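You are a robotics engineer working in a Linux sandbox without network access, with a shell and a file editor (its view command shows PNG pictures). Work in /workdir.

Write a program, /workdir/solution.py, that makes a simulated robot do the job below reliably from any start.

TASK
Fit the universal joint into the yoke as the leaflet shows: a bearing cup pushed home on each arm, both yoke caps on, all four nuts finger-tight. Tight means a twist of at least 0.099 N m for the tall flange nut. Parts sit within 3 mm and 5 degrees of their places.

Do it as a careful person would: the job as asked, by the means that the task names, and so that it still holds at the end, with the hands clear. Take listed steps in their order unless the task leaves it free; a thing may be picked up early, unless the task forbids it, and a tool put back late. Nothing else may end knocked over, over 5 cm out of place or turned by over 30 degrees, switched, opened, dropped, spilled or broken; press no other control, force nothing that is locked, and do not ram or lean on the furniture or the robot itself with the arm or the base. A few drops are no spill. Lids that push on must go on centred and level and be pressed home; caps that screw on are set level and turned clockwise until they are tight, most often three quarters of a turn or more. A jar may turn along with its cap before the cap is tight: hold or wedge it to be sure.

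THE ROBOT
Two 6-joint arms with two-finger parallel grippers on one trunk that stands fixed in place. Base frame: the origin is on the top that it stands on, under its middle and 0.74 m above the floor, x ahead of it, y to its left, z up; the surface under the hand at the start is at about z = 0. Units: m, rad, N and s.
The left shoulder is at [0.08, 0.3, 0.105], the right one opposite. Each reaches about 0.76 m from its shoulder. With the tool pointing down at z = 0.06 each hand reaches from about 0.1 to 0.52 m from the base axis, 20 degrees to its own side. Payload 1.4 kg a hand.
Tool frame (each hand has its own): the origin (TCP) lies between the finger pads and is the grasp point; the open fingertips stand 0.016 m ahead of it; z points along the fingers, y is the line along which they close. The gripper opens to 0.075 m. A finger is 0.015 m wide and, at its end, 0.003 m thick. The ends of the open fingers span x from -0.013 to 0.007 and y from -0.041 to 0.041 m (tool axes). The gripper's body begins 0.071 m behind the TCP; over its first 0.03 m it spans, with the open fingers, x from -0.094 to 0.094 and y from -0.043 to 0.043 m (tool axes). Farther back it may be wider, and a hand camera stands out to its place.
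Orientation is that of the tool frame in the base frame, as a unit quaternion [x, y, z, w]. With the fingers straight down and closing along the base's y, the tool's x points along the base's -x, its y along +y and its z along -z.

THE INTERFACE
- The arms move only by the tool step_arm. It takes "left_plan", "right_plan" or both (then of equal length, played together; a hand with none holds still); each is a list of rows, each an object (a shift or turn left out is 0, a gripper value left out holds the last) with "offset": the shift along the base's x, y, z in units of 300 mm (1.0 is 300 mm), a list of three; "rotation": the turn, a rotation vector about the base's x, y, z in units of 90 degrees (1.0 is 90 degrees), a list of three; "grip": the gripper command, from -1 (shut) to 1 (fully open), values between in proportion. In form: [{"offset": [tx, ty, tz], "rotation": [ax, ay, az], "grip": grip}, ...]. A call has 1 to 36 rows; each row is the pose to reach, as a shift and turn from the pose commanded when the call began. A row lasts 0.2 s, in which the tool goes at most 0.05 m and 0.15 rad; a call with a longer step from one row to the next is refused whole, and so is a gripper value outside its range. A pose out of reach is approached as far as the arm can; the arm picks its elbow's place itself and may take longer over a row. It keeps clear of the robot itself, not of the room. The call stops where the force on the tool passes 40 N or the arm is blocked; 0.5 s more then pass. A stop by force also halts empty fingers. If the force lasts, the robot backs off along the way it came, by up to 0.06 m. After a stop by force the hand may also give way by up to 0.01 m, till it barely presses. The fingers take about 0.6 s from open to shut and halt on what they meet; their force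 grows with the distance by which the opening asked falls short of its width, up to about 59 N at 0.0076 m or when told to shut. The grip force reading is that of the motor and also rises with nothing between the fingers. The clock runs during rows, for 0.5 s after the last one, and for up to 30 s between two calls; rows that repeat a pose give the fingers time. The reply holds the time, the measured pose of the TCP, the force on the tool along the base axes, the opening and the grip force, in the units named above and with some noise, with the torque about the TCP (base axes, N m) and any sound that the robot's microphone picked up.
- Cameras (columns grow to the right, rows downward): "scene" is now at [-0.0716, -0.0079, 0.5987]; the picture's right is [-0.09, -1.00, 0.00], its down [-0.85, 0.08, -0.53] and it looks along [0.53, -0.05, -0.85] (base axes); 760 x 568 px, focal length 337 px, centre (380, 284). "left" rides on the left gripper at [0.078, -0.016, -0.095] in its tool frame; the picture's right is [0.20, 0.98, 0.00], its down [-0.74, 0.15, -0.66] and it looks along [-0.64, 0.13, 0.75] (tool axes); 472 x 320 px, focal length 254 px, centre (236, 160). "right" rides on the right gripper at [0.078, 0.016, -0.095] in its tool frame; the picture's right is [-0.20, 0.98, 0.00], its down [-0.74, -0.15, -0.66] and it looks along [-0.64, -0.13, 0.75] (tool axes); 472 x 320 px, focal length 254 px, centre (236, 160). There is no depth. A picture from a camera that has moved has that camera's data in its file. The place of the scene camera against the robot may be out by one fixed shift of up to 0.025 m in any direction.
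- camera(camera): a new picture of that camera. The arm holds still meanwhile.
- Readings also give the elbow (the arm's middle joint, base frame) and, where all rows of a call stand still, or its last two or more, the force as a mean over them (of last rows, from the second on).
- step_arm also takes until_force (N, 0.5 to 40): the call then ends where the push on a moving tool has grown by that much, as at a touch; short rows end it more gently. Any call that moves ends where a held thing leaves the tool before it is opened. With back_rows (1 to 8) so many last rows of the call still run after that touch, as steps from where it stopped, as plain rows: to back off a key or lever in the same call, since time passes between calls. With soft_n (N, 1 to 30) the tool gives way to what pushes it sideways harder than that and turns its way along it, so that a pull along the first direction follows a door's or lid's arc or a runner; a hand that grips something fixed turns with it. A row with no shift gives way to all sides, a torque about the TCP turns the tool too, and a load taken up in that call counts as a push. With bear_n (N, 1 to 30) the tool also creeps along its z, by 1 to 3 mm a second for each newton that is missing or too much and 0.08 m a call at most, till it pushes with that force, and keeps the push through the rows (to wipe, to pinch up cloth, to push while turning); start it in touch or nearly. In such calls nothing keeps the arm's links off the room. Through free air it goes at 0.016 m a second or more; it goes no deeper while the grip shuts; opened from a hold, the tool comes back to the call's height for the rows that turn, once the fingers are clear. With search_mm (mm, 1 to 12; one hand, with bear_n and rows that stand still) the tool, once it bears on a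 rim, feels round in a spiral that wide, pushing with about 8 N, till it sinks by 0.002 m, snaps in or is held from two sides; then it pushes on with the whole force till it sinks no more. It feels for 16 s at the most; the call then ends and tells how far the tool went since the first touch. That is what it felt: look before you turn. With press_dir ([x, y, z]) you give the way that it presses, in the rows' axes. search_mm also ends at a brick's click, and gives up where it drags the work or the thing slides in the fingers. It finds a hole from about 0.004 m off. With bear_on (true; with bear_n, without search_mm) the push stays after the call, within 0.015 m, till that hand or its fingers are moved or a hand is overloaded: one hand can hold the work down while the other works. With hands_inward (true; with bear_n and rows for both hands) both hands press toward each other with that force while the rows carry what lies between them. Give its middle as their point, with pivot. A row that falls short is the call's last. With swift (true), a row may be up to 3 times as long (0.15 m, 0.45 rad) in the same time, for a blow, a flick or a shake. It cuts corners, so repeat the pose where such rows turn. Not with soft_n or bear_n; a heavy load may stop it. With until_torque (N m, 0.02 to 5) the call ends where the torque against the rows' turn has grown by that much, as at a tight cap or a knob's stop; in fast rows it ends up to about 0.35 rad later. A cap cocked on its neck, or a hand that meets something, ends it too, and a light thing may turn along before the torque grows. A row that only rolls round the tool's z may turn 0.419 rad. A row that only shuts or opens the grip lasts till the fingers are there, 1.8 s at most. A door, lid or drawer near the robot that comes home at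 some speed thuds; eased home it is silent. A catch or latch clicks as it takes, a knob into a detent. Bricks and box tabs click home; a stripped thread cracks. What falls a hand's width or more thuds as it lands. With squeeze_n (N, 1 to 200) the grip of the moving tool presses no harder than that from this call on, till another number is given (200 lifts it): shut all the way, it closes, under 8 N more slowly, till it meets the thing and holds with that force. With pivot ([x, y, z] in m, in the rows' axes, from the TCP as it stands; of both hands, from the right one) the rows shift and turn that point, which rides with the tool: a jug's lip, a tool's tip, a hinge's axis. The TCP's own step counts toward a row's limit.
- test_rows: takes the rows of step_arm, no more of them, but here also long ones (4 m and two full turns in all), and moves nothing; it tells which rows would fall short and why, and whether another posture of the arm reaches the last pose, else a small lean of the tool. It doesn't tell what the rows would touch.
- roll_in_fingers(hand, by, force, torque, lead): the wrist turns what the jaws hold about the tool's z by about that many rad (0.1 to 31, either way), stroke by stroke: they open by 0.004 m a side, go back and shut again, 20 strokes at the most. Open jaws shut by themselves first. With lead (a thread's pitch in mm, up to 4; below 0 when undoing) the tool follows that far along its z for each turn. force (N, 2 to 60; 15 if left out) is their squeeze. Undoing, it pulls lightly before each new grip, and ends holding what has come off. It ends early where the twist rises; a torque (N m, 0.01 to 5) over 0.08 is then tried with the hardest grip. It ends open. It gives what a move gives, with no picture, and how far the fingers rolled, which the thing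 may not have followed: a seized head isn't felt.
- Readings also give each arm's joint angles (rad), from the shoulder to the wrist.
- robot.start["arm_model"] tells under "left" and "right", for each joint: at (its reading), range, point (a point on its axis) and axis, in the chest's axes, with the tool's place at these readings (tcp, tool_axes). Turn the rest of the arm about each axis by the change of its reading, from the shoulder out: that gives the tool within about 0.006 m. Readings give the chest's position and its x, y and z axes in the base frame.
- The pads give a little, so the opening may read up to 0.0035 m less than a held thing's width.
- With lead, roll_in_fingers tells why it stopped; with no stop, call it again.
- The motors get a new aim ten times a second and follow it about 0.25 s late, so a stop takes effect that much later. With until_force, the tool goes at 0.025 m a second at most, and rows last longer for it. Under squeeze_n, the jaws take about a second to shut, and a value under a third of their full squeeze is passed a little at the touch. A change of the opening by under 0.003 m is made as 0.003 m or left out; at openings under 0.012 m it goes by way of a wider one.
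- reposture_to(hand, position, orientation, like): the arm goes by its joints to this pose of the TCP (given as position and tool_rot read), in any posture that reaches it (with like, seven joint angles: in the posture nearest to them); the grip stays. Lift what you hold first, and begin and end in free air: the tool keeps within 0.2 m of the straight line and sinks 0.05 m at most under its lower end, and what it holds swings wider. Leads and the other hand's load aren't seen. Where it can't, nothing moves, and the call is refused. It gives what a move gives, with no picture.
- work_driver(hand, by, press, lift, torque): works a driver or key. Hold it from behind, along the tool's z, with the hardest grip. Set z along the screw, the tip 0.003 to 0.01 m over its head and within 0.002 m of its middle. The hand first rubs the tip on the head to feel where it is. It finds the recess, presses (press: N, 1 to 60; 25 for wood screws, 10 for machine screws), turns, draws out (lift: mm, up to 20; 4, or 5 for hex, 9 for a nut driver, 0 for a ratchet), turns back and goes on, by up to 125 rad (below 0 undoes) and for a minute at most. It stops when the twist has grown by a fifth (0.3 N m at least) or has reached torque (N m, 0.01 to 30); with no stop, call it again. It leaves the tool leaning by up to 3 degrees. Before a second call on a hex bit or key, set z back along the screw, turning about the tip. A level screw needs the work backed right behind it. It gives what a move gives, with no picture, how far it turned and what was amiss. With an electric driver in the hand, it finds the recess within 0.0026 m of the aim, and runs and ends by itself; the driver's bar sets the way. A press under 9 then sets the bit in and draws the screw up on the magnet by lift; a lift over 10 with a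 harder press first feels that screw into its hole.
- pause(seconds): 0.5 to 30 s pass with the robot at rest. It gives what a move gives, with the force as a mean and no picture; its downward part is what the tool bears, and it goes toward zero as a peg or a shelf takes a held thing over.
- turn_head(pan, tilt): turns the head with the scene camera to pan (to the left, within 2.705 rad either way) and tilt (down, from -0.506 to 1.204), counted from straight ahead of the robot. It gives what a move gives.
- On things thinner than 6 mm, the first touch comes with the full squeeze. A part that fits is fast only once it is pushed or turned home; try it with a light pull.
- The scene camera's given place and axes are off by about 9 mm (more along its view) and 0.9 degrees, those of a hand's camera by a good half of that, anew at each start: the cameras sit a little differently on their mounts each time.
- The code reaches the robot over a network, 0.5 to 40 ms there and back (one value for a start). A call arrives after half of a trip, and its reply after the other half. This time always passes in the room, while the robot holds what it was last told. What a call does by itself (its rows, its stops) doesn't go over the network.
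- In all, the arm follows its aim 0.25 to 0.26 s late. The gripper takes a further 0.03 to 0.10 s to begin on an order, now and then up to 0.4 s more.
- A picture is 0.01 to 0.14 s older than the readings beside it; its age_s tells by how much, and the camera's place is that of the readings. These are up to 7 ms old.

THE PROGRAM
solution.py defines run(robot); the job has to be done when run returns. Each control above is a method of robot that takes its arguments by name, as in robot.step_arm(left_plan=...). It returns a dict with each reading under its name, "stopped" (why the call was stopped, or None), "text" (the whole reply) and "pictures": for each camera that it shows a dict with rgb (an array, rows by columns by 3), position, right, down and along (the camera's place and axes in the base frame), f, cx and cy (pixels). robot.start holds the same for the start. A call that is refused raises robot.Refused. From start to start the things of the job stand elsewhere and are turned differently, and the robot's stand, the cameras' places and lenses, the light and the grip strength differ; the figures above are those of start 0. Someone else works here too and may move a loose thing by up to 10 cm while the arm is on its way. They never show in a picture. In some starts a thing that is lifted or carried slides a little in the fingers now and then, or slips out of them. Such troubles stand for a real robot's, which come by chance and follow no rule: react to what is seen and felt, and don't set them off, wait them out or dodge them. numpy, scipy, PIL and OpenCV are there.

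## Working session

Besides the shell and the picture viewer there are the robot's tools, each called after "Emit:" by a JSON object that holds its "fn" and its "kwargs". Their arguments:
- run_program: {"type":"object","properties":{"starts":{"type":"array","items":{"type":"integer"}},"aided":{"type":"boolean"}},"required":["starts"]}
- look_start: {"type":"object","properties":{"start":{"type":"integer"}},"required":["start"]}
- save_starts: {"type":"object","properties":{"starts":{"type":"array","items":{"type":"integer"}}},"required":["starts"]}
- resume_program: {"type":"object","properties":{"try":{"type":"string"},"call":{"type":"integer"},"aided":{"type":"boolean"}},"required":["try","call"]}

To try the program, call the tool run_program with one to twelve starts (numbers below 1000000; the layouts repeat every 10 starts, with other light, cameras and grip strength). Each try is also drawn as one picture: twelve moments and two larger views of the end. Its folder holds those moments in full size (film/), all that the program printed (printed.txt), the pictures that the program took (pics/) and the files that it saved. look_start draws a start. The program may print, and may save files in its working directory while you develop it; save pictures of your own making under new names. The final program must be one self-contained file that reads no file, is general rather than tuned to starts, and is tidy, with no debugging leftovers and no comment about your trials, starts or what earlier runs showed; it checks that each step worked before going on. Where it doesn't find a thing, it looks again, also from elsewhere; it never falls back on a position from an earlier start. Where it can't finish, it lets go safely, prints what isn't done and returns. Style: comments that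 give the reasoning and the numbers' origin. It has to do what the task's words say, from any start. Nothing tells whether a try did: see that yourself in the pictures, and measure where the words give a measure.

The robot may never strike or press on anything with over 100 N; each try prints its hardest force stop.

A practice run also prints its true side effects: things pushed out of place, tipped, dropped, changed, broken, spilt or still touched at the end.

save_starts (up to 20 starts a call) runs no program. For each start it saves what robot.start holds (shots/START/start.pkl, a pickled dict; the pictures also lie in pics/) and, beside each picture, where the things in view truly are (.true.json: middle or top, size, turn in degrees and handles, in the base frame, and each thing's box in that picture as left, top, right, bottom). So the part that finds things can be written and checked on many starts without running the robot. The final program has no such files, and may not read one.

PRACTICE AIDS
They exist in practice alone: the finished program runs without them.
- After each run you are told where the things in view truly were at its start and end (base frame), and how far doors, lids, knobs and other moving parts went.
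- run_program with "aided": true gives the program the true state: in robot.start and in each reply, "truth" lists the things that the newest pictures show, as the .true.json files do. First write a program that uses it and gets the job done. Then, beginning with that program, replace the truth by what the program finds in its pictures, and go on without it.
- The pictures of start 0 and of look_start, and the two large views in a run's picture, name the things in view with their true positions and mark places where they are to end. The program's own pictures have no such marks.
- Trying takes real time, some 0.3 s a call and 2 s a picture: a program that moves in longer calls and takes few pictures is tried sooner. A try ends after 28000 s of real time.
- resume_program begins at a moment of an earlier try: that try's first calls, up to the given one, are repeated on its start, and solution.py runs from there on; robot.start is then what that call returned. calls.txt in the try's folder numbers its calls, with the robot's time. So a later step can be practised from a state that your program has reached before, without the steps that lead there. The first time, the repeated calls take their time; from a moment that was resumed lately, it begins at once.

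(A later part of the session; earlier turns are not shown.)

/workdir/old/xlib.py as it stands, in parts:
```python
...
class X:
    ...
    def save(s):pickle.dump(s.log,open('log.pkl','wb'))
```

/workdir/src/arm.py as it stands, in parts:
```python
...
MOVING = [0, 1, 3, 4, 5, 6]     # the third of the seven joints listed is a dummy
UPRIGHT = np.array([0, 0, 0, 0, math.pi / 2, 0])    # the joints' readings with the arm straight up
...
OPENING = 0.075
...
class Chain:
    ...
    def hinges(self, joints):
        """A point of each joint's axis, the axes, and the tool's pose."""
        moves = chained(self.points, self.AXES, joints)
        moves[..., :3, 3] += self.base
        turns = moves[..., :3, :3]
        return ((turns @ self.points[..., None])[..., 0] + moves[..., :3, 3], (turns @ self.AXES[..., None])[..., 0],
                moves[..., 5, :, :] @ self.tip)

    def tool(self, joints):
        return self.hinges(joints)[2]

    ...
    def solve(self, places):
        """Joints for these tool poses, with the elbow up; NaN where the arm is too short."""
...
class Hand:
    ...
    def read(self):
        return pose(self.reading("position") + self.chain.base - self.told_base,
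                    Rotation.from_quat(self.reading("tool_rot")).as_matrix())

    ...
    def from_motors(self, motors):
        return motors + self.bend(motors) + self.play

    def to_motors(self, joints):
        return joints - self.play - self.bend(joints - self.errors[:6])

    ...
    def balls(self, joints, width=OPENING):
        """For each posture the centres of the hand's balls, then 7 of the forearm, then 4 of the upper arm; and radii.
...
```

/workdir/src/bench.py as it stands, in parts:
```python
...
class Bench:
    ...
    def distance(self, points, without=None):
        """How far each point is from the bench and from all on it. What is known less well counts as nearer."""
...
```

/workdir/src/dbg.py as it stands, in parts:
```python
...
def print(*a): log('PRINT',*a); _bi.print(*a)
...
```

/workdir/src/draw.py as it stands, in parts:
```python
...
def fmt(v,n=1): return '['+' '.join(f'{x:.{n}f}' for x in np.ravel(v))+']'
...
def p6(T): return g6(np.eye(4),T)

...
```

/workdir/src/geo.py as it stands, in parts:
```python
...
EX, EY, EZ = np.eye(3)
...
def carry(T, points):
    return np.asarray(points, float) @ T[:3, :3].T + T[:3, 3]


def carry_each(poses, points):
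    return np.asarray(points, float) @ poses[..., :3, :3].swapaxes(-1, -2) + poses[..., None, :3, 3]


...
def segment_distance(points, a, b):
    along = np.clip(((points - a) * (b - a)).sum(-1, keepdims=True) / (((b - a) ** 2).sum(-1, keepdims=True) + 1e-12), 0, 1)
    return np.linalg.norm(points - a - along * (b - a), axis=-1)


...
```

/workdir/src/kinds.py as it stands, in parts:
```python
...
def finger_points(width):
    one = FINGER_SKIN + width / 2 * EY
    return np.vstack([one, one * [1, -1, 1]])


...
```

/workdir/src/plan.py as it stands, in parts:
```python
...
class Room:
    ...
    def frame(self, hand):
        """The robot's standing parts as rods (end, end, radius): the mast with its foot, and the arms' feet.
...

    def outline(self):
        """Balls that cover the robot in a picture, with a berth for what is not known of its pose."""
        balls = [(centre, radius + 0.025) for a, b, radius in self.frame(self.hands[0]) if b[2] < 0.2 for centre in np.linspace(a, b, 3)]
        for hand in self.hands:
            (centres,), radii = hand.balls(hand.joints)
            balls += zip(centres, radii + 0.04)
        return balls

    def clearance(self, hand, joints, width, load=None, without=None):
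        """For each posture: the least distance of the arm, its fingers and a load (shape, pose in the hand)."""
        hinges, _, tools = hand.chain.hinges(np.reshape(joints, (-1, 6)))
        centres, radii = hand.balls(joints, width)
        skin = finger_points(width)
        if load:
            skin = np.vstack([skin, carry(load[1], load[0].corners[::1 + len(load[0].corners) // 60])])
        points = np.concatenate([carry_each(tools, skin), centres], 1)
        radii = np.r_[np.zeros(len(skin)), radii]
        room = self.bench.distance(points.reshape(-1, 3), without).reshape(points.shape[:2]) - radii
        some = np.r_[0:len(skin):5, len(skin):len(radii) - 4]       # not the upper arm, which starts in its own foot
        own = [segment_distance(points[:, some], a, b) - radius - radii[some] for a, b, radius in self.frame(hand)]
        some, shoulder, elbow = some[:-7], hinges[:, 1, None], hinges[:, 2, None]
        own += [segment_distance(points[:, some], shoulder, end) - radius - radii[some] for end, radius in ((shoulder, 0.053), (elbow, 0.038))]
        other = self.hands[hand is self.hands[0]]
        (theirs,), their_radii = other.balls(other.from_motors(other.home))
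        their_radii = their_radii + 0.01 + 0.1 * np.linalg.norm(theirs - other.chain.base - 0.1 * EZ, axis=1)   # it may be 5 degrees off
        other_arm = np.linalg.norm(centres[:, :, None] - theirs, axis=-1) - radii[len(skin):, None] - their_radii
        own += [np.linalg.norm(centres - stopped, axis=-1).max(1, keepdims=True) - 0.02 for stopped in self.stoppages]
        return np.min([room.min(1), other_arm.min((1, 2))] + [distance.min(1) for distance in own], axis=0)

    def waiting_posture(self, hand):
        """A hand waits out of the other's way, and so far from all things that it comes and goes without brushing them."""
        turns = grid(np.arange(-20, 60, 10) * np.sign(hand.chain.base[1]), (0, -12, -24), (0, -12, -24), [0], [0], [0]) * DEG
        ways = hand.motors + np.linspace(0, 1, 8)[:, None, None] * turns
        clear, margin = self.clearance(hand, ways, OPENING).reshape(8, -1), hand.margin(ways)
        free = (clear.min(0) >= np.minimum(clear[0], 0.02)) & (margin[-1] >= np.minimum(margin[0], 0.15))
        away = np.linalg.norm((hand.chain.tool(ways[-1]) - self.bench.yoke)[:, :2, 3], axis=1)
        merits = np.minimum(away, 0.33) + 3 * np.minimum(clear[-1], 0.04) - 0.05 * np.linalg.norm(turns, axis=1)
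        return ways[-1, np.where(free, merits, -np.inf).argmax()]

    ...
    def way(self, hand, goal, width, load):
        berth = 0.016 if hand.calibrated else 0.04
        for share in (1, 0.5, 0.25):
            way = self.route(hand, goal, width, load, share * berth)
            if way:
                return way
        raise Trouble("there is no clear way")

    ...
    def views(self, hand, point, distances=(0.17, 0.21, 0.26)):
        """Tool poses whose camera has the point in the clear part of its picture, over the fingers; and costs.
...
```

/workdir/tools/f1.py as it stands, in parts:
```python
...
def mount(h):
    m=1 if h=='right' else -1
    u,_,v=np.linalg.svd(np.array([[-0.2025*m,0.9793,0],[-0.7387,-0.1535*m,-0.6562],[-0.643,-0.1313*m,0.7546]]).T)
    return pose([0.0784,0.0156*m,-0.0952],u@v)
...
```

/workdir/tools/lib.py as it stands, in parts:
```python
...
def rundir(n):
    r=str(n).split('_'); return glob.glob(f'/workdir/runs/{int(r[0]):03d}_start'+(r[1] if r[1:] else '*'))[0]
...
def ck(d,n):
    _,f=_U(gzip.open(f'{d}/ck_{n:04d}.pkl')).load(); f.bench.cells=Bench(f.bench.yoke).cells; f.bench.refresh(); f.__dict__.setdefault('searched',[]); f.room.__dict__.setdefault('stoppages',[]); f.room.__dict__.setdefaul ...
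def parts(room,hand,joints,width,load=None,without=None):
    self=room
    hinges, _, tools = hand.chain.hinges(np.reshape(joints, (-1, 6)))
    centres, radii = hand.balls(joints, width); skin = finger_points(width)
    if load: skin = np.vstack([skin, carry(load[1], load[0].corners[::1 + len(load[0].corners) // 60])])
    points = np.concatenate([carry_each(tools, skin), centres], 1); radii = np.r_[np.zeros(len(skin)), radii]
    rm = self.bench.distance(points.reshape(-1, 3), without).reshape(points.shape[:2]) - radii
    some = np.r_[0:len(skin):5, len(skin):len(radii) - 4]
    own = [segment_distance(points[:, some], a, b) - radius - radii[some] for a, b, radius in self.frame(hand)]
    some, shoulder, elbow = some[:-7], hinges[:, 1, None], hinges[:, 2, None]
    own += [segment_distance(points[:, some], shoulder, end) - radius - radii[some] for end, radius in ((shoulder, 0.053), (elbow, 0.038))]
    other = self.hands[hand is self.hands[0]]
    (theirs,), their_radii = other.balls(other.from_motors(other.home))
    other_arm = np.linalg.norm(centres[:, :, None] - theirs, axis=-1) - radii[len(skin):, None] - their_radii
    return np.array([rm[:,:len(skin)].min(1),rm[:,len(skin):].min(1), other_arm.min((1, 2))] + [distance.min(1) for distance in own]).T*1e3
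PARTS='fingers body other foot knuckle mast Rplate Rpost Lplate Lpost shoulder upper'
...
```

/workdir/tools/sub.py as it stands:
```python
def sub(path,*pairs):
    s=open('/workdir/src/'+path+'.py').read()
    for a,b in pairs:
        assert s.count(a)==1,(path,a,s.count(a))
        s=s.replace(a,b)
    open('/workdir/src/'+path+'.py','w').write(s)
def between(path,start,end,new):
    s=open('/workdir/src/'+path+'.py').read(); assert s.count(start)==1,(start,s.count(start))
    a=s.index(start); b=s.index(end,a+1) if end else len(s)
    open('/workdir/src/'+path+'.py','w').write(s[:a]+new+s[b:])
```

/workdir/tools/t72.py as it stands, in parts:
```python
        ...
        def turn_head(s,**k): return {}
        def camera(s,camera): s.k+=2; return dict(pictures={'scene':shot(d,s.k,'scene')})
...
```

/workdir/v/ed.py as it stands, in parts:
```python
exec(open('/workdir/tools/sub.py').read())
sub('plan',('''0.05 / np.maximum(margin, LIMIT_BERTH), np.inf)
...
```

```bash
cd /workdir && grep -n "would meet\|force on\|PRINT" runs/040_start20/log.txt | cut -c1-260 | head -30; cat tools/sub.py tools/x.sh tools/env.py
```

```text
11:[158] PRINT Working on the cup of the first saddle: the spider has turned aside.
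49:[169] PRINT Working on the spider: there is no way to take the spider.
103:[191] PRINT Working on the spider: there is no way to take the spider.
143:[206]     step_arm None ['left hand out of reach, approached as far as the arm can: row 26 (row 26: the arm would meet the other arm; short by 0.009 m and 0.0 rad)']
144:[207]     step_arm None ['left hand out of reach, approached as far as the arm can: row 1 (row 1: the arm would meet the other arm; short by 0.003 m and 0.017 rad)']
145:[207] PRINT Looking for a spider: out of reach.
150:[210]     step_arm stopped in row 17 (left hand): the force on the tool passed its limit at 40 N (the readings are from after the stop); the commanded pose is now the measured one ['stopped in row 17 (left hand): the force on the tool passed its limit at 4
151:[211] PRINT Looking for a spider: stopped in row 17 (left hand): the force on the tool passed its limit at 40 N (the readings are from after the stop); the commanded pose is now the measured one.
374:[295] PRINT Stopped: no spider is to be found.
377:[296] PRINT Not done: the spider, the cup of the first saddle, the cup of the second saddle, the cup of the first free arm, the cup of the second free arm, the first cap, the second cap, the first nut, the second nut, the third nut, the fourth nut.
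def sub(path,*pairs):
    s=open('/workdir/src/'+path+'.py').read()
    for a,b in pairs:
        assert s.count(a)==1,(path,a,s.count(a))
        s=s.replace(a,b)
    open('/workdir/src/'+path+'.py','w').write(s)
def between(path,start,end,new):
    s=open('/workdir/src/'+path+'.py').read(); assert s.count(start)==1,(start,s.count(start))
    a=s.index(start); b=s.index(end,a+1) if end else len(s)
    open('/workdir/src/'+path+'.py','w').write(s[:a]+new+s[b:])
#!/bin/bash
# x.sh [until] [checkpoint] -> development build ; x.sh final -> clean build
cd /workdir; M="src/geo.py src/parts.py src/vision.py src/kinds.py src/arm.py src/bench.py src/plan.py src/scout.py src/job.py"
if [ "$1" = final ]; then tools/mk.sh $M; exit; fi
echo -e "\nUNTIL=${1:-99};RESUME='${2:+/workdir/$2}'" > v/cfg.py
tools/mk.sh $M src/draw.py v/cfg.py src/dbg.py $3
import sys,pickle,json,time,glob;sys.path.insert(0,'/workdir/tools')
from sheet import sheet
import os
for _m in ('geo','parts','vision','kinds','arm','bench','plan','scout','job','draw'):
    if os.path.exists(f'/workdir/src/{_m}.py'): exec(compile(open(f'/workdir/src/{_m}.py').read(),f'/workdir/src/{_m}.py','exec'))
np.set_printoptions(linewidth=200,suppress=True)
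```

```bash
cd /workdir && cat src/geo.py src/vision.py
```

```text
import copy
import itertools
import math

import cv2
import numpy as np
from scipy import ndimage
from scipy.optimize import least_squares
from scipy.sparse.csgraph import dijkstra
from scipy.spatial import ConvexHull
from scipy.spatial.transform import Rotation

MM = 0.001
DEG = math.pi / 180
EX, EY, EZ = np.eye(3)


# ---------------------------------------------------------------- poses (4 x 4)

def turn(vector):
    return Rotation.from_rotvec(np.array(vector, float)).as_matrix()


def turn_vector(matrix):
    return Rotation.from_matrix(matrix).as_rotvec()


def pose(place=(0, 0, 0), axes=None):
    T = np.eye(4)
    T[:3, 3] = place
    if axes is not None:
        T[:3, :3] = axes
    return T


def spin(vector):
    return pose(axes=turn(vector))


def lying_at(place, yaw):
    return pose(place, turn(yaw * EZ))


def inverse(T):
    return pose(-T[:3, :3].T @ T[:3, 3], T[:3, :3].T)


def carry(T, points):
    return np.asarray(points, float) @ T[:3, :3].T + T[:3, 3]


def carry_each(poses, points):
    return np.asarray(points, float) @ poses[..., :3, :3].swapaxes(-1, -2) + poses[..., None, :3, 3]


def gap(A, B):
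    """Shift and turn (six numbers, outer axes) that take pose A to pose B."""
    return np.r_[B[:3, 3] - A[:3, 3], turn_vector(B[:3, :3] @ A[:3, :3].T)]


def nudged(T, step):
    """The pose whose gap from T is step."""
    return pose(T[:3, 3] + step[:3], turn(step[3:]) @ T[:3, :3])


def size(vector):
    return float(np.linalg.norm(vector))


def unit(vectors):
    vectors = np.asarray(vectors, float)
    return vectors / (np.linalg.norm(vectors, axis=-1, keepdims=True) + 1e-12)


def wrap(angle, period=2 * math.pi):
    return (angle + period / 2) % period - period / 2


def heading(vector):
    return math.atan2(vector[1], vector[0])


def circle(centre, axis, radius, count, arc=(0, 360)):
    """Points round an axis. Round a level axis the arc from 0 to 180 degrees is the lower half."""
    u = unit(np.cross(axis, EZ if abs(unit(axis)[2]) < 0.9 else EY))
    angles = (arc[0] + (np.arange(count)[:, None] + 0.5) / count * (arc[1] - arc[0])) * DEG
    return np.add(centre, radius * (np.cos(angles) * u + np.sin(angles) * np.cross(unit(axis), u)))


def grid(*axes):
    return np.array(list(itertools.product(*axes)), float)


def segment_distance(points, a, b):
    along = np.clip(((points - a) * (b - a)).sum(-1, keepdims=True) / (((b - a) ** 2).sum(-1, keepdims=True) + 1e-12), 0, 1)
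    return np.linalg.norm(points - a - along * (b - a), axis=-1)


def belief(shift_mm, turn_deg, axes=np.eye(3)):
    """How firmly a pose is known (inverse covariance), from its spreads along and about the axes."""
    spreads = np.r_[np.ones(3) * shift_mm * MM, np.ones(3) * turn_deg * DEG]
    both = np.kron(np.eye(2), axes)
    return both @ np.diag(spreads ** -2.0) @ both.T


# ---------------------------------------------------------------- shapes

class Shape:
    """A part as a camera sees it: edges to look for, convex pieces that hide things. Given in mm."""

    def __init__(self):
        self.points, self.tangents = np.zeros((0, 3)), np.zeros((0, 3))
        self.weights, self.radii = np.zeros(0), np.zeros(0)
        self.pieces = []        # the corners and the face planes of each
        self.planes, self.first_plane, self.corners = np.zeros((0, 4)), [], np.zeros((0, 3))
        self.reach = 0.0
        self.spots, self.spot_colours = np.zeros((0, 3)), []

    def _edge(self, points, tangents, weight, radius=0.0):
        count = len(points)
        self.points = np.vstack([self.points, np.asarray(points) * MM])
        self.tangents = np.vstack([self.tangents, np.broadcast_to(unit(tangents), (count, 3))])
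        self.weights = np.r_[self.weights, np.full(count, weight)]
        self.radii = np.r_[self.radii, np.full(count, radius * MM)]

    def line(self, a, b, count, weight=1.0, radius=0.0):
        a, b = np.array(a, float), np.array(b, float)
        self._edge(a + np.outer((np.arange(count) + 0.7) / (count + 0.4), b - a), b - a, weight, radius)

    def ring(self, centre, axis, radius, count, weight=1.0, arc=(0, 360)):
        points = circle(centre, axis, radius, count, arc)
        self._edge(points, np.cross(axis, points - centre), weight)

    def flanks(self, a, b, radius, count, weight=1.0):
        """The two outlines of a cylinder; they move round it with the eye."""
        for side in (1, -1):
            self.line(a, b, count, weight, side * radius)

    def paint(self, colour, spots):
        """Points of the surface that have a telling colour."""
        self.spots = np.vstack([self.spots, np.array(spots, float) * MM])
        self.spot_colours += [colour] * len(spots)

    def solid(self, corners):
        corners = np.array(corners, float) * MM
        planes = np.unique(ConvexHull(corners).equations.round(7), axis=0)
        self.pieces.append((corners, planes))
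        self.first_plane.append(len(self.planes))
        self.planes, self.corners = np.vstack([self.planes, planes]), np.vstack([self.corners, corners])
        self.reach = np.linalg.norm(self.corners, axis=1).max()

    def block(self, xs, ys, zs):
        self.solid(grid(xs, ys, zs))

    def rod(self, a, b, radius, end_radius=None, sides=12):
        axis = np.subtract(b, a)
        self.solid(np.vstack([circle(a, axis, radius, sides), circle(b, axis, end_radius or radius, sides)]))

    def outline(self, eye):
        """Edge points as seen from the eye (in the part's frame)."""
        to_eye = eye - self.points
        to_eye -= self.tangents * (to_eye * self.tangents).sum(1, keepdims=True)
        sine = np.clip(np.abs(self.radii) / (np.linalg.norm(to_eye, axis=1) + 1e-9), 0, 1)[:, None]
        to_eye, radii = unit(to_eye), self.radii[:, None]
        return self.points + radii * np.sqrt(1 - sine ** 2) * np.cross(self.tangents, to_eye) + np.abs(radii) * sine * to_eye

    def hides(self, eye, points, margin):
        """Which points are behind or in a piece, grown by the margin, as seen from the eye."""
        if not len(points):
            return np.zeros(0, bool)
        depth = (points @ self.planes[:, :3].T + self.planes[:, 3] - margin).astype(np.float32)
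        slope = ((eye - points) @ self.planes[:, :3].T).astype(np.float32)
        with np.errstate(divide="ignore", invalid="ignore"):
            crossing = -depth / slope
        enter = np.maximum.reduceat(np.where(slope < 0, crossing, 0), self.first_plane, axis=1)
        leave = np.minimum.reduceat(np.where(slope >= 0, crossing, 1), self.first_plane, axis=1)
        return (np.maximum(enter, 0) < np.minimum(leave, 1)).any(1)

    def distance(self, points):
        """A lower bound of each point's distance from the part, below 0 inside it."""
        points = np.ascontiguousarray(points.T, np.float32)
        nearest = np.full(points.shape[1], np.inf, np.float32)
        for corners, planes in self.pieces:
            low, high = (limit.astype(np.float32)[:, None] for limit in (corners.min(0), corners.max(0)))
            distance = np.sqrt((np.maximum(np.maximum(low - points, points - high), 0) ** 2).sum(0))
            close = np.flatnonzero(distance <= np.maximum(nearest, 0))       # only there do the faces matter
            faces = (planes[:, :3].astype(np.float32) @ points[:, close] + planes[:, 3:].astype(np.float32)).max(0)
            distance[close] = np.where(distance[close] > 0, np.maximum(distance[close], faces), faces)
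            nearest = np.minimum(nearest, distance)
        return nearest


# ---------------------------------------------------------------- pictures

# Tints as (log red/blue, log green/the other two), counted from the bench's green: that takes
# out each camera's colour cast, and being ratios they do not change in a shadow.
TINTS = {"green": (0, 0), "wood": (0.52, -0.13), "yellow": (1.53, 0.32), "blue": (-0.45, -0.13),
         "brown": (0.45, -0.23), "red": (1.45, -0.55), "grey": (0.12, -0.18)}
BALL = unit(np.delete(grid(*[(-1, 0, 1)] * 3), 13, axis=0))     # 26 points of a unit ball


class Match:
    """A shape's pose in a picture, the share of its edges that were found, and how firm the pose is."""

    def __init__(self, place, share, count, firmness):
        self.place, self.share, self.count, self.firmness = place, share, count, firmness


class Picture:
    def __init__(self, shot, bench_tint=None):
        self.smooth = cv2.GaussianBlur(shot["rgb"].astype(np.float32), (0, 0), 0.6)
        self.f, self.centre = shot["f"], np.array([shot["cx"], shot["cy"]]) - 0.5
        self.extent = np.array(self.smooth.shape[1::-1])
        u, _, v = np.linalg.svd(np.array([shot["right"], shot["down"], shot["along"]]).T)
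        self.told = pose(shot["position"], u @ v)
        self.camera = self.told
        self.in_front = []      # (shape, pose in the camera's frame) of the camera's own fingers
        logs = np.log(self.smooth + 4)
        tint = np.dstack([logs[..., 0] - logs[..., 2], logs[..., 1] - (logs[..., 0] + logs[..., 2]) / 2])
        self.light = self.smooth.mean(2)
        bench = (tint[..., 1] > 0.13) & (np.abs(tint[..., 0] + 0.05) < 0.3) & (self.light > 40)
        if bench.mean() > 0.1:
            bench_tint = (np.median(tint[bench], axis=0), float(np.median(self.light[bench])))
        self.bench_tint = bench_tint or (np.array([-0.05, 0.19]), 90.0)
        self.tint = (tint - self.bench_tint[0]).astype(np.float32)
        self.light /= self.bench_tint[1]
        self._maps = {}

    def seen_from(self, camera):
        """The same picture, with nothing known to be in front, as if taken from another pose."""
        other = copy.copy(self)
        other.camera, other.in_front = camera, []
        return other

    def project(self, points):
        q = carry(inverse(self.camera), points)
        return q[..., :2] / np.maximum(q[..., 2:], 0.005) * self.f + self.centre

    def rays(self, pixels):
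        flat = (np.asarray(pixels, float) - self.centre) / self.f
        return np.concatenate([flat, np.ones_like(flat[..., :1])], -1) @ self.camera[:3, :3].T

    def on_level(self, pixels, height):
        """Where the rays through these pixels meet a level plane."""
        rays = self.rays(pixels)
        return self.camera[:3, 3] + rays * (height - self.camera[2, 3]) / np.minimum(rays[..., 2:], -0.02)

    def inside(self, pixels, border=3):
        return ((pixels > border) & (pixels < self.extent - 1 - border)).all(-1)

    def visible(self, points, others=()):
        """Which points are in the picture and behind neither the fingers nor the other things."""
        seen = self.inside(self.project(points)) & (carry(inverse(self.camera), points)[:, 2] > 0.02)
        for shape, place in self.fingers() + list(others):
            back, index = inverse(place), np.flatnonzero(seen)
            seen[index] = ~shape.hides(carry(back, self.camera[:3, 3]), carry(back, points[index]), 0.6 * MM)
        return seen

    def cover(self, solids=(), berth=0.0, balls=()):
        """Which pixels are covered by these (shape, pose), grown by the berth, or by these (centre, radius)."""
        mask, back = np.zeros(self.light.shape, np.uint8), inverse(self.camera)
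        hulls = [carry(place, corners)[:, None] + berth * BALL for shape, place in solids for corners, _ in shape.pieces]
        for hull in hulls + [centre + radius * BALL for centre, radius in balls]:
            hull = hull.reshape(-1, 3)
            if carry(back, hull)[:, 2].max() > 0.02:
                cv2.fillConvexPoly(mask, cv2.convexHull(self.project(hull).round().astype(np.int32)), 1)
        return mask > 0

    def fingers(self):
        return [(shape, self.camera @ T) for shape, T in self.in_front]

    def trace(self, shape, place, others=()):
        """The visible edge points of a shape: weights, places, pixels and normals in the picture."""
        eye = carry(inverse(place), self.camera[:3, 3])
        local = shape.outline(eye)
        index = np.flatnonzero(~shape.hides(eye, local, -0.3 * MM))
        index = index[self.visible(carry(place, local[index]), others)]
        points = carry(place, local[index])
        pixels = self.project(points)
        along = self.project(points + 1e-4 * shape.tangents[index] @ place[:3, :3].T) - pixels
        # Edges that fall on one line of the picture are to count once. Points lie about 2.5 mm apart.
        flat = (pixels * size(eye) / self.f / (2 * MM)).astype(np.float32)
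        crowd = np.exp(-(flat[:, :1] - flat[:, 0]) ** 2 - (flat[:, 1:] - flat[:, 1]) ** 2).sum(1)
        return shape.weights[index] / np.maximum(crowd / 1.5, 1), points, pixels, unit(along[:, ::-1] * [1, -1])

    def nearest_edges(self, pixels, normals, reach):
        """For each point: how far along its normal a colour step lies (pixels), and how clear it is."""
        steps = np.arange(-reach - 1, reach + 1.01, 0.5)
        line = pixels[:, None] + steps[:, None] * normals[:, None]
        side = normals[:, None, ::-1] * [1, -1]
        colours = sum(cv2.remap(self.smooth, (line + k * side).astype(np.float32), None, cv2.INTER_CUBIC,
                                borderMode=cv2.BORDER_REPLICATE) for k in (-1, 0, 1)) / 3
        slope = np.linalg.norm(colours[:, 2:] - colours[:, :-2], axis=2)
        middle, steps = slope[:, 1:-1], steps[2:-2]
        clear = middle / (middle + 6 + 0.08 * colours[:, 2:-2].mean(2))
        peak = (middle > slope[:, :-2]) & (middle >= slope[:, 2:])
        merit = peak * clear * np.exp(-0.5 * (steps / (0.6 * reach)) ** 2)
        rows, k = np.arange(len(pixels)), merit.argmax(1)
        a, b, c = slope[rows, k], slope[rows, k + 1], slope[rows, k + 2]
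        found = merit[rows, k] > 0
        return found * (steps[k] + 0.25 * (a - c) / np.minimum(a - 2 * b + c, -1e-6)), found * clear[rows, k]

    def fit(self, pieces, start, expected, firmness, others=(), reaches=(4, 3, 2, 2)):
        """Move a rigid group of (shape, pose in the group) till its edges lie on the picture's.

        Beside the edges, the expected pose pulls with the given firmness.
        """
        place, seen, share, count = start, np.zeros((6, 6)), 0.0, 0
        for reach in reaches:
            placed = [(shape, place @ T) for shape, T in pieces]
            traces = [self.trace(*one, placed[:k] + placed[k + 1:] + list(others)) for k, one in enumerate(placed)]
            weights, points, pixels, normals = (np.concatenate(column) for column in zip(*traces))
            if len(points) < 12:
                return Match(start, 0.0, 0, np.zeros((6, 6)))
            offsets, clear = self.nearest_edges(pixels, normals, reach)
            q = carry(inverse(self.camera), points)
            push = (np.c_[normals, -(normals * q[:, :2]).sum(1) / q[:, 2]] * self.f / q[:, 2:]) @ self.camera[:3, :3].T
            slopes = np.c_[push, np.cross(points - place[:3, 3], push)]
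            step, pull = np.zeros(6), firmness @ gap(place, expected)
            for _ in range(5):
                left = offsets - slopes @ step
                trust = weights * clear ** 2 / (1 + (left / (0.2 * reach)) ** 2) / (0.25 * reach) ** 2
                seen = slopes.T @ (slopes * trust[:, None])
                step = np.linalg.solve(seen + firmness, slopes.T @ (trust * offsets) + pull)
            place, count = nudged(place, step), len(points)
            share = float(np.average((np.abs(left) < 0.8) & (clear > 0.2), weights=weights))
        return Match(place, share, count, seen)

    def shows_through(self, shape, place, others):
        """The share of the edges behind a part that show all the same: about 0.8 if it isn't there."""
        back, shown = inverse(place), [0.5] * 4
        for k, other in enumerate(others):
            _, points, pixels, normals = self.trace(*other, others[:k] + others[k + 1:])
            behind = shape.hides(carry(back, self.camera[:3, 3]), carry(back, points), -MM)
            if behind.any():
                offsets, clear = self.nearest_edges(pixels[behind], normals[behind], 2)
                shown += list((np.abs(offsets) < 1) & (clear > 0.2))
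        return float(np.mean(shown))

    def like(self, name, slack=1.0):
        """From 1 to 0: how near each pixel's tint is to a named one."""
        a, b = TINTS[name]
        spread = slack * (0.09 + 0.25 * abs(a)), slack * (0.055 + 0.2 * abs(b))
        return np.exp(-0.5 * (((self.tint[..., 0] - a) / spread[0]) ** 2 + ((self.tint[..., 1] - b) / spread[1]) ** 2))

    def map(self, name):
        """From 1 to below 0: how well each pixel suits a colour, or an edge in one of 8 directions."""
        if name not in self._maps:
            if name in range(8):
                gx, gy = (cv2.Sobel(self.smooth, cv2.CV_32F, *d) / 8 for d in ((1, 0), (0, 1)))
                xx, xy, yy = (gx * gx).sum(2), (gx * gy).sum(2), (gy * gy).sum(2)
                slope, angle = np.sqrt(xx + yy), 0.5 * np.arctan2(2 * xy, xx - yy)
                clear = slope / (slope + 6 + 0.08 * self.smooth.mean(2))
                for k in range(8):      # 0.27 is the mean of the eighth power of a cosine
                    aligned = clear * (np.cos(angle - k * math.pi / 8) ** 8 - 0.27)
                    self._maps[k] = cv2.GaussianBlur(aligned.astype(np.float32), (0, 0), 0.8)
                return self._maps[name]
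            if name == "ground":
                value = np.max([self.like(n) for n in ("green", "wood", "blue")], 0) * np.clip(self.light / 0.3, 0, 1)
            elif name == "dark":
                value = np.clip((0.65 - self.light) / 0.25, 0, 1) * self.like("grey", 2.2)
            elif name == "dull":
                value = np.maximum(np.clip((1.2 - self.light) / 0.35, 0, 1) * self.like("grey", 1.5), self.map("dark") + 0.5)
            elif name == "bright":
                value = np.clip((self.light - 0.7) / 0.5, 0, 1) * self.like("grey", 1.6) * (1 - self.like("green"))
            else:
                value = self.like(name)
            self._maps[name] = (value - 0.5).astype(np.float32)
        return self._maps[name]

    def template(self, pieces, place, others=(), alone=False):
        """What the picture should show of a group: (map, pixel, weight), the weights adding up to 1 or 2.

        Alone: bench, board or plate should show all round it.
        """
        placed = [(shape, place @ T) for shape, T in pieces]
        edges, colours, rim = [], [], []
        for k, (shape, T) in enumerate(placed):
            rest = placed[:k] + placed[k + 1:] + list(others)
            weights, points, pixels, normals = self.trace(shape, T, rest)
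            directions = np.round(np.arctan2(normals[:, 1], normals[:, 0]) / (math.pi / 8)).astype(int) % 8
            edges += zip(directions.tolist(), pixels, weights)
            eye = carry(inverse(T), self.camera[:3, 3])
            spots = carry(T, shape.spots)
            seen = ~shape.hides(eye, shape.spots + 0.3 * MM * unit(eye - shape.spots), -0.2 * MM) & self.visible(spots, rest)
            colours += [(name, pixel, 1.0) for name, pixel, ok in zip(shape.spot_colours, self.project(spots), seen) if ok]
            if alone and len(points):
                beside = np.vstack([pixels[::3] + way * 3 * normals[::3] for way in (1, -1)])
                far = self.camera[:3, 3] + unit(self.rays(beside)) * (size(eye) + 0.05)
                free = ~shape.hides(eye, carry(inverse(T), far), 2 * size(eye) / self.f) & self.visible(far, rest)
                rim += [("ground", pixel, 1.0) for pixel in beside[free]]
        if len(edges) < 12:
            return []
        return [(name, pixel, share * weight / sum(entry[2] for entry in group))
                for group, share in ((edges, 1.0), (colours, 0.35), (rim, 0.3)) for name, pixel, weight in group]

    def slide(self, template, radius):
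        """The best score of a template within so many pixels of where it is, and the shift to there."""
        span = 2 * radius + 1
        scores, padded = np.zeros((span, span), np.float32), {}
        for name, pixel, weight in template:
            if name not in padded:
                padded[name] = np.pad(self.map(name), radius)
            x, y = int(pixel[0] + 0.5), int(pixel[1] + 0.5)
            scores += np.float32(weight) * padded[name][y:y + span, x:x + span]
        y, x = np.unravel_index(scores.argmax(), scores.shape)
        return float(scores[y, x]), np.array([x - radius, y - radius])

    def search(self, pieces, places, radius, others=(), alone=False, level=True):
        """Slide a group about each of the places; (score, pose), best first.

        Level: it keeps its height, else its distance from the camera.
        """
        results = []
        for place in places:
            template = self.template(pieces, place, others, alone)
            if template:
                score, shift = self.slide(template, radius)
                middle = np.mean([pixel for _, pixel, _ in template], axis=0)
                if level:
                    moved = np.diff(self.on_level([middle, middle + shift], place[2, 3]), axis=0)[0]
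                else:
                    moved = np.diff(self.rays([middle, middle + shift]), axis=0)[0] * carry(inverse(self.camera), place[:3, 3])[2]
                results.append((score, pose(moved) @ place))
        return sorted(results, key=lambda result: -result[0])


def single(shape):
    return [(shape, np.eye(4))]
```

```bash
cd /workdir && sed -n '138,156p' runs/040_start20/log.txt | cut -c1-330; ls runs/040_start20/film; grep -n "^20[4-9]\|^21[01]" runs/040_start20/calls.txt | cut -c1-200
```

```text
[204] < inspect 
[204] > inspect [108.0 -280.0 8.0] spider 0.9750 t=421.4 real=426
[204] > visit [108.0 -280.0 8.0] t=421.4 real=426
[204] > park t=421.4 real=426
[205]    travel ->  (0.2s) right miss[-0.3 0.6 -0.7 0.1 0.2 -0.3] q=[-31 24 74 82 -2 -3] at[355.2 -474.6 130.3 43.3 174.1 2.7] w=74.9 g=0.0 F=[-3.7, 2.3, -2.3] M=[-0.01, 0.0, -0.01]
[206]     step_arm None ['left hand out of reach, approached as far as the arm can: row 26 (row 26: the arm would meet the other arm; short by 0.009 m and 0.0 rad)']
[207]     step_arm None ['left hand out of reach, approached as far as the arm can: row 1 (row 1: the arm would meet the other arm; short by 0.003 m and 0.017 rad)']
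[207] PRINT Looking for a spider: out of reach.
[207] < inspect 
[207] > rescan [233.3 -125.9 -0.0] t=439.9 real=439
[209] > inspect [291.1 -115.7 8.0] spider 0.9700 t=440.9 real=441
[209] > visit [291.1 -115.7 8.0] t=440.9 real=441
[210]     step_arm stopped in row 17 (left hand): the force on the tool passed its limit at 40 N (the readings are from after the stop); the commanded pose is now the measured one ['stopped in row 17 (left hand): the force on the tool passed its limit at 40 N (the readings are from after the stop); the commanded pose is now the 
[211] PRINT Looking for a spider: stopped in row 17 (left hand): the force on the tool passed its limit at 40 N (the readings are from after the stop); the commanded pose is now the measured one.
[211] < inspect 
[211] > inspect [330.1 -393.9 8.0] spider 0.9650 t=447.4 real=446
[211] > visit [330.1 -393.9 8.0] t=447.4 real=446
[211] > park t=447.4 real=446
[212]    travel ->  (0.3s) left miss[0.8 0.2 -0.1 -0.3 0.2 0.2] q=[1 -8 73 87 1 0] at[311.0 296.3 291.7 -0.9 151.9 -0.6] w=74.9 g=0.0 F=[0.8, 0.1, 0.9] M=[-0.04, -0.01, 0.01]
00_0s.png
01_34s.png
02_91s.png
03_118s.png
04_177s.png
05_223s.png
06_318s.png
07_400s.png
08_501s.png
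09_560s.png
10_650s.png
11_699s.png
204:204 421.5 s camera
205:205 432.8 s step_arm
206:206 439.1 s step_arm
207:207 439.9 s step_arm
208:208 440.9 s turn_head
209:209 441.0 s camera
210:210 445.5 s step_arm
211:211 447.4 s step_arm
```

```bash
cd /workdir && ls runs/040_start20/pics | sed -n '1,200p' | grep -n "20[5-9]\|21[0-2]"; python3 -c "
from PIL import Image
im=Image.open('runs/040_start20/pics/209_scene.png'); print(im.size); im.resize((1140,852)).save('v/a.png')"
```

```text
11:205_right.json
12:205_right.png
13:210_left.json
14:210_left.pngTraceback (most recent call last):
  File "<string>", line 3, in <module>
    im=Image.open('runs/040_start20/pics/209_scene.png'); print(im.size); im.resize((1140,852)).save('v/a.png')
    fp = builtins.open(filename, "rb")
FileNotFoundError: [Errno 2] No such file or directory: 'runs/040_start20/pics/209_scene.png'
```

View /workdir/v/a.png

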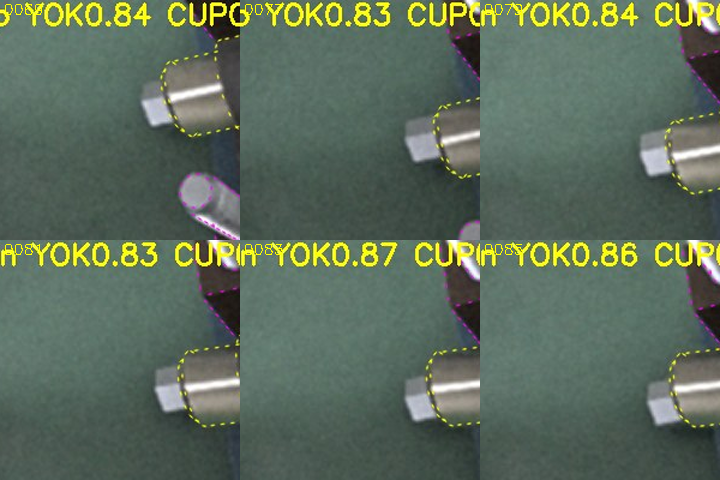

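```bash
cd /workdir && ls runs/040_start20/pics | tr '\n' ' '
```

```text
186_right.json 186_right.png 189_right.json 189_right.png 191_right.json 191_right.png 200_right.json 200_right.png 203_right.json 203_right.png 205_right.json 205_right.png 210_left.json 210_left.png 214_left.json 214_left.png 216_left.json 216_left.png 218_left.json 218_left.png 220_left.json 220_left.png 222_left.json 222_left.png 225_left.json 225_left.png 228_right.json 228_right.png 230_right.json 230_right.png 233_scene.json 233_scene.png 235_right.json 235_right.png 237_right.json 237_right.png 240_right.json 240_right.png 245_scene.json 245_scene.png 250_right.json 250_right.png 252_right.json 252_right.png 255_right.json 255_right.png 257_scene.json 257_scene.png 259_right.json 259_right.png 261_right.json 261_right.png 263_right.json 263_right.png 265_right.json 265_right.png 268_scene.json 268_scene.png 270_right.json 270_right.png 272_right.json 272_right.png 274_right.json 274_right.png 276_right.json 276_right.png 279_scene.json 279_scene.png 281_right.json 281_right.png 283_right.json 283_right.png 285_right.json 285_right.png 287_right.json 287_right.png 290_scene.json 290_scene.png 292_right.json 292_right.png 294_right.json 294_right.png 296_right.json 296_right.png 300_right.json 300_right.png 302_scene.json 302_scene.png 304_right.json 304_right.png 306_right.json 306_right.png 308_right.json 308_right.png 310_right.json 310_right.png 312_scene.json 312_scene.png 314_right.json 314_right.png 316_right.json 316_right.png 318_right.json 318_right.png 320_right.json 320_right.png 322_scene.json 322_scene.png 324_right.json 324_right.png 326_right.json 326_right.png 328_right.json 328_right.png 330_right.json 330_right.png 332_scene.json 332_scene.png 334_right.json 334_right.png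 336_right.json 336_right.png 
```

```bash
cd /workdir && python3 -c "
from PIL import Image
im=Image.open('runs/040_start20/pics/233_scene.png'); print(im.size); im.resize((1140,852)).save('v/a.png')"
```

```text
(760, 568)
```

View /workdir/v/a.png

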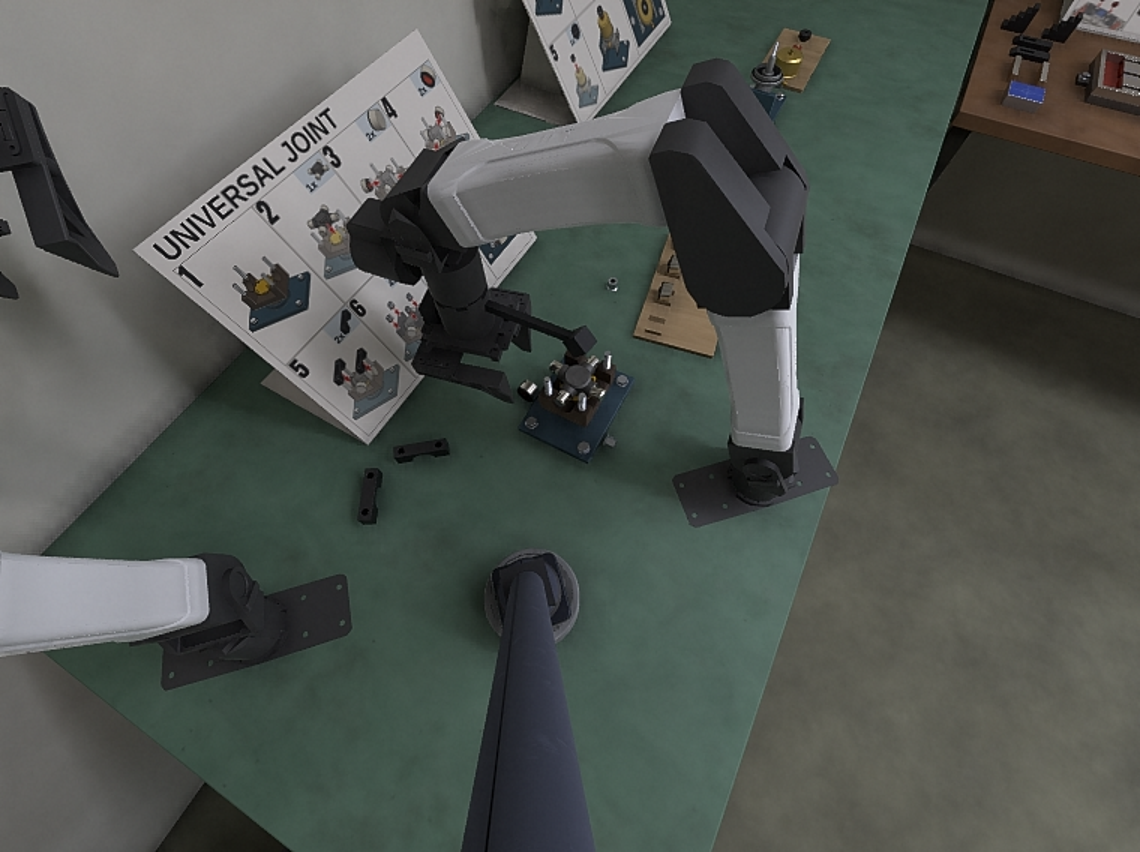

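```bash
cd /workdir && python3 -c "
from PIL import Image
im=Image.open('runs/040_start20/pics/245_scene.png'); print(im.size); im.resize((950,710)).save('v/a.png')"
```

```text
(760, 568)
```

View /workdir/v/a.png

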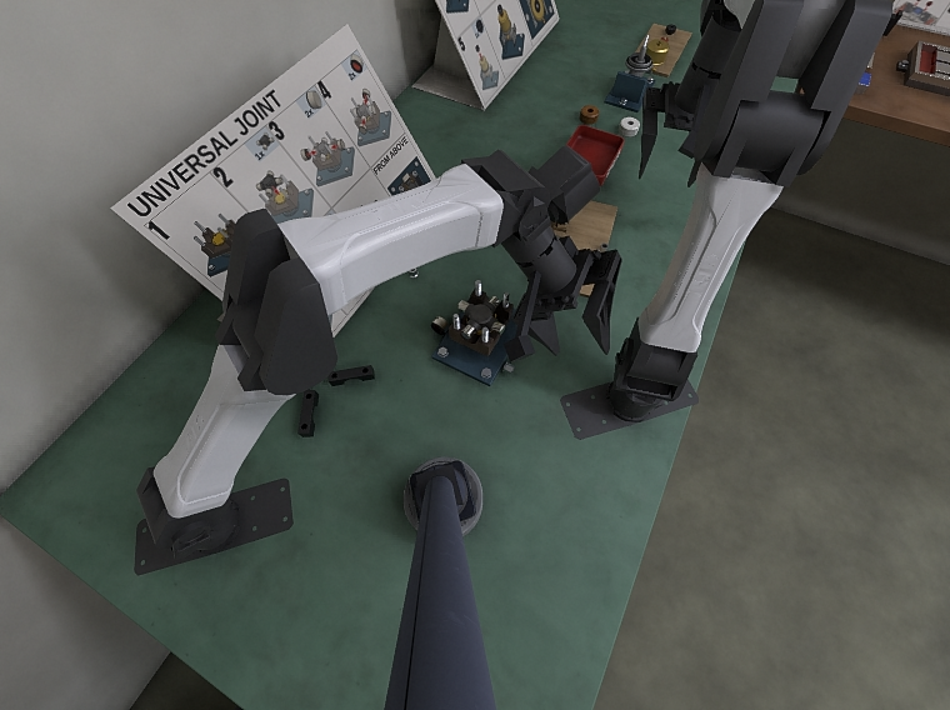

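```bash
cd /workdir && cat > v/ex.py <<'EOF'

def run(robot):
    import pickle
    pickle.dump({k:v for k,v in robot.start.items() if k!='pictures'},open('now.pkl','wb'))
    _bi.print(robot.start['text'])
    for pan in (0.0,-0.6):
        robot.turn_head(pan=pan,tilt=1.0); robot.camera(camera='scene')
    robot.camera(camera='left'); robot.camera(camera='right')
EOF
tools/x.sh 99 "" v/ex.py
```

```text
(no output)
```

Emit:
{"fn": "resume_program", "kwargs": {"try": "040_start20", "call": 210}}

```text
start 20: the program ran to its end; ended at 452 s after 6 calls; force stops 0; side effects: none; picture: runs/041_start20/film.png
truly, at the start (base frame, m): new joint spider middle [0.285, 0.007, 0.012], turned 167.0 degrees; bearing cup middle [0.314, -0.264, 0.022], turned -36.0 degrees; bearing cup middle [0.36, -0.296, 0.022], turned -36.0 degrees; bearing cup middle [0.405, -0.329, 0.022], turned -36.0 degrees; bearing cup middle [0.45, -0.362, 0.022], turned -36.0 degrees; yoke cap middle [0.217, 0.09, 0.01], turned -96.0 degrees; yoke cap middle [0.175, 0.16, 0.01], turned 166.0 degrees; tall flange nut middle [0.385, -0.044, 0.007], turned 90.0 degrees; tall flange nut middle [0.409, -0.232, 0.007], turned 94.0 degrees; tall flange nut middle [0.159, -0.143, 0.007], turned 134.0 degrees; tall flange nut middle [0.328, -0.377, 0.015], turned 149.0 degrees; joint parts board middle [0.364, -0.339, 0.008], turned -36.0 degrees; scrap tray middle [0.555, -0.449, 0.015], turned -45.0 degrees; universal joint leaflet middle [0.463, 0.071, 0.133], turned -46.0 degrees; new float middle [0.619, -0.569, 0.01], turned -45.0 degrees; brown float middle [0.682, -0.506, 0.01], turned -45.0 degrees
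truly, at the end (base frame, m): new joint spider middle [0.225, -0.119, 0.066], turned -143.0 degrees; bearing cup middle [0.318, -0.049, 0.014], turned 30.0 degrees; bearing cup middle [0.359, -0.296, 0.022], turned -36.0 degrees; bearing cup middle [0.405, -0.329, 0.022], turned -36.0 degrees; bearing cup middle [0.45, -0.361, 0.022], turned -36.0 degrees; yoke cap middle [0.217, 0.09, 0.01], turned -96.0 degrees; yoke cap middle [0.175, 0.16, 0.01], turned 166.0 degrees; tall flange nut middle [0.385, -0.044, 0.007], turned 90.0 degrees; tall flange nut middle [0.409, -0.232, 0.007], turned 94.0 degrees; tall flange nut middle [0.159, -0.143, 0.007], turned 134.0 degrees; tall flange nut middle [0.328, -0.377, 0.015], turned 149.0 degrees; joint parts board middle [0.363, -0.339, 0.008], turned -36.0 degrees; universal joint leaflet middle [0.463, 0.071, 0.133], turned -46.0 degrees; scrap tray middle [0.555, -0.449, 0.015], turned -45.0 degrees; new float middle [0.619, -0.569, 0.01], turned -45.0 degrees; brown float middle [0.682, -0.506, 0.01], turned -45.0 degrees
t: 448.9
left_position: [0.3067, -0.057, 0.1646]
left_tool_rot: [-0.193, 0.96, -0.195, -0.049]
left_ft_force: [-0.9, 0.8, -2.3]
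left_torque: [-0.03, -0.01, -0.03]
left_grip_width: 0.0749
left_gripper_force: 0.0
left_joint angles: [0.761, 0.436, 0.0, 1.227, 1.206, 1.269, 1.199]
left_elbow: [0.1548, 0.209, 0.3439]
right_position: [0.3556, -0.4664, 0.1302]
right_tool_rot: [0.263, 0.965, 0.004, 0.003]
right_ft_force: [-0.7, 1.2, -0.7]
right_torque: [0.0, 0.0, -0.01]
right_grip_width: 0.0749
right_gripper_force: 0.0
right_joint angles: [-0.518, 0.436, 0.0, 1.271, 1.431, 1.562, 0.014]
right_elbow: [0.1741, -0.365, 0.3441]
left joints allow a turn about the tool's z of: [3.316, -0.698]
chest position: [-0.0001, 0.0002, 0.1052]
chest axes: [[1.0, 0.0, 0.0], [0.0, 1.0, 0.0], [0.0, 0.0, 1.0]]
head pan, tilt: [-0.283, 1.101]
```

```bash
cd /workdir && cat > tools/t73.py <<'EOF'
exec(open('/workdir/tools/lib.py').read())
d=rundir('40_20'); f=ck(d,191); f.bench.loose=[]
R,L=f.hands
def setq(h,q):
    m=h.to_motors(q); T=h.chain.tool(m); now=f.link.now
    now[h.side+'_position']=T[:3,3]-(h.chain.base-h.told_base); now[h.side+'_tool_rot']=Rotation.from_matrix(T[:3,:3]).as_quat()
    a=np.zeros(7); a[MOVING]=m*h.chain.signs+UPRIGHT; now[h.side+'_joint angles']=a; h.aim=m
setq(R,R.from_motors(R.home)); setq(L,L.from_motors(L.home)); f.busy=None
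for h in f.hands:
    tools,costs,eyes=f.views(h,np.array([.108,-.28,.008])); print(h.side,len(tools),costs.min() if len(tools) else None)
tools,costs,eyes=f.views(L,np.array([.108,-.28,.008]))
def fing(q):
    (th,),r=R.balls(R.from_motors(R.home)); P=carry_each(L.chain.tool(np.reshape(q,(-1,6))),finger_points(OPENING))
    return (np.linalg.norm(P[:,:,None]-th,axis=-1)-r).min((1,2))
if len(tools):
  q=L.chain.solve(tools[costs.argmin()]); print(p6(tools[costs.argmin()]),fing(q)*1e3); print(PARTS); print(fmt(parts(f.room,L,q,OPENING)[0],0))
  setq(L,q); f.busy=L
  tools,costs,eyes=f.views(L,np.array([.291,-.116,.008])); g=L.chain.solve(tools[costs.argmin()]); print(p6(tools[costs.argmin()]))
  for k in range(6):
    js,cl=f.room.way(L,g,OPENING,None); print(len(js),fmt(parts(f.room,L,js,OPENING).min(0),0),'fingers-other',fing(js).min()*1e3,fing(js).argmin())
EOF
python3 tools/t73.py
```

```text
right 0 None
left 56 2.216992470696411
[139.1 -233.0 74.2 -53.9 -148.1 53.9] [50.03902517]
fingers body other foot knuckle mast Rplate Rpost Lplate Lpost shoulder upper
[31 22 47 139 127 133 28 21 255 252 345 181]
[294.7 -82.8 88.2 32.6 -162.5 32.6]
46 [19 18 46 144 131 136 35 24 255 246 296 170] fingers-other 40.50929707097452 11
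51 [19 20 44 144 131 135 35 23 256 246 296 175] fingers-other 38.56229394084058 12
56 [23 22 40 143 129 134 34 21 256 246 296 181] fingers-other 25.250106158278815 13
56 [25 21 41 144 131 136 35 22 255 243 296 166] fingers-other 24.181572591368397 13
50 [18 17 46 142 128 131 32 23 255 243 296 143] fingers-other 47.87069155864822 2
65 [26 18 47 143 130 135 35 23 256 244 296 184] fingers-other 33.71176702698168 14
```

```bash
cd /workdir && cp -r src old/src041 && python3 - <<'EOF'
exec(open('/workdir/tools/sub.py').read())
between('plan',"        some = np.r_[0:len(skin):5","    def waiting_posture",'''        some = np.r_[0:len(skin):5, len(skin):len(radii) - 4]       # not the upper arm, which starts in its own foot
        own = [segment_distance(points[:, some], a, b) - radius - radii[some] for a, b, radius in self.frame(hand) + self.parked(hand)]
        some, shoulder, elbow = some[:-7], hinges[:, 1, None], hinges[:, 2, None]
        own += [segment_distance(points[:, some], shoulder, end) - radius - radii[some] for end, radius in ((shoulder, 0.053), (elbow, 0.038))]
        own += [np.linalg.norm(centres - stopped, axis=-1).max(1, keepdims=True) - 0.02 for stopped in self.stoppages]
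        return np.min([room.min(1)] + [distance.min(1) for distance in own], axis=0)

''')
sub('plan',("    def outline(self):",'''    def parked(self, hand):
        """The other arm as rods. It may be 5 degrees off its readings, so they grow fuller toward its hand."""
        other = self.hands[hand is self.hands[0]]
        (_, shoulder, elbow, end, wrist, _), axes, tool = other.chain.hinges(other.from_motors(other.home))
        corner = elbow + 0.17 * (end - elbow) - 0.2 * np.cross(axes[2], end - elbow)
        body, tips, camera = carry(tool, [(-0.044, 0, -0.07), (0, 0, -0.01), other.mount[:3, 3]])
        return [(shoulder, elbow, 0.068), (corner, end, 0.085), (wrist, wrist - 0.083 * axes[4], 0.08),
                (wrist, body, 0.08), (body, tips, 0.105), (body, camera, 0.065)]

    def outline(self):'''))
EOF
cat > tools/t74.py <<'EOF'
exec(open('/workdir/tools/lib.py').read())
d=rundir('40_20'); f=ck(d,191)
for h in f.hands:
    o=f.hands[h is f.hands[0]]
    (th,),r=o.balls(o.from_motors(o.home)); r2=r+0.01+0.1*np.linalg.norm(th-o.chain.base-0.1*EZ,axis=1)
    cover=np.min([segment_distance(th,a,b)-rad for a,b,rad in f.room.parked(h)],0)
    print(fmt((cover+r2)*1e3,0)); print(fmt((cover+r)*1e3,0))
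    P=carry(o.chain.tool(o.from_motors(o.home)),finger_points(OPENING)); print(np.min([segment_distance(P,a,b)-rad for a,b,rad in f.room.parked(h)],0).max())
EOF
python3 tools/t74.py
```

```text
[9 -2 9 -12 -43 -12 -2 -15 -2 14 1 14 13 13 6 6 10 10 5 6 12 40 22 5 2 7 11 1 4 7 10 14 -4 1 6 12]
[-42 -53 -42 -60 -91 -60 -46 -59 -46 -38 -51 -38 -37 -37 -40 -40 -33 -33 -44 -44 -40 -14 -22 -35 -36 -48 -48 -42 -42 -42 -42 -42 -25 -25 -25 -25]
-0.03919121454718551
[11 -0 11 -10 -42 -11 -1 -13 -1 16 2 16 15 14 8 8 12 12 6 7 13 41 26 8 2 8 12 2 5 7 11 15 -3 2 7 13]
[-42 -53 -42 -60 -91 -60 -46 -59 -46 -38 -51 -38 -37 -37 -40 -40 -33 -33 -44 -44 -40 -14 -19 -34 -36 -48 -48 -42 -42 -42 -42 -42 -25 -25 -25 -25]
-0.039191214547185466
```

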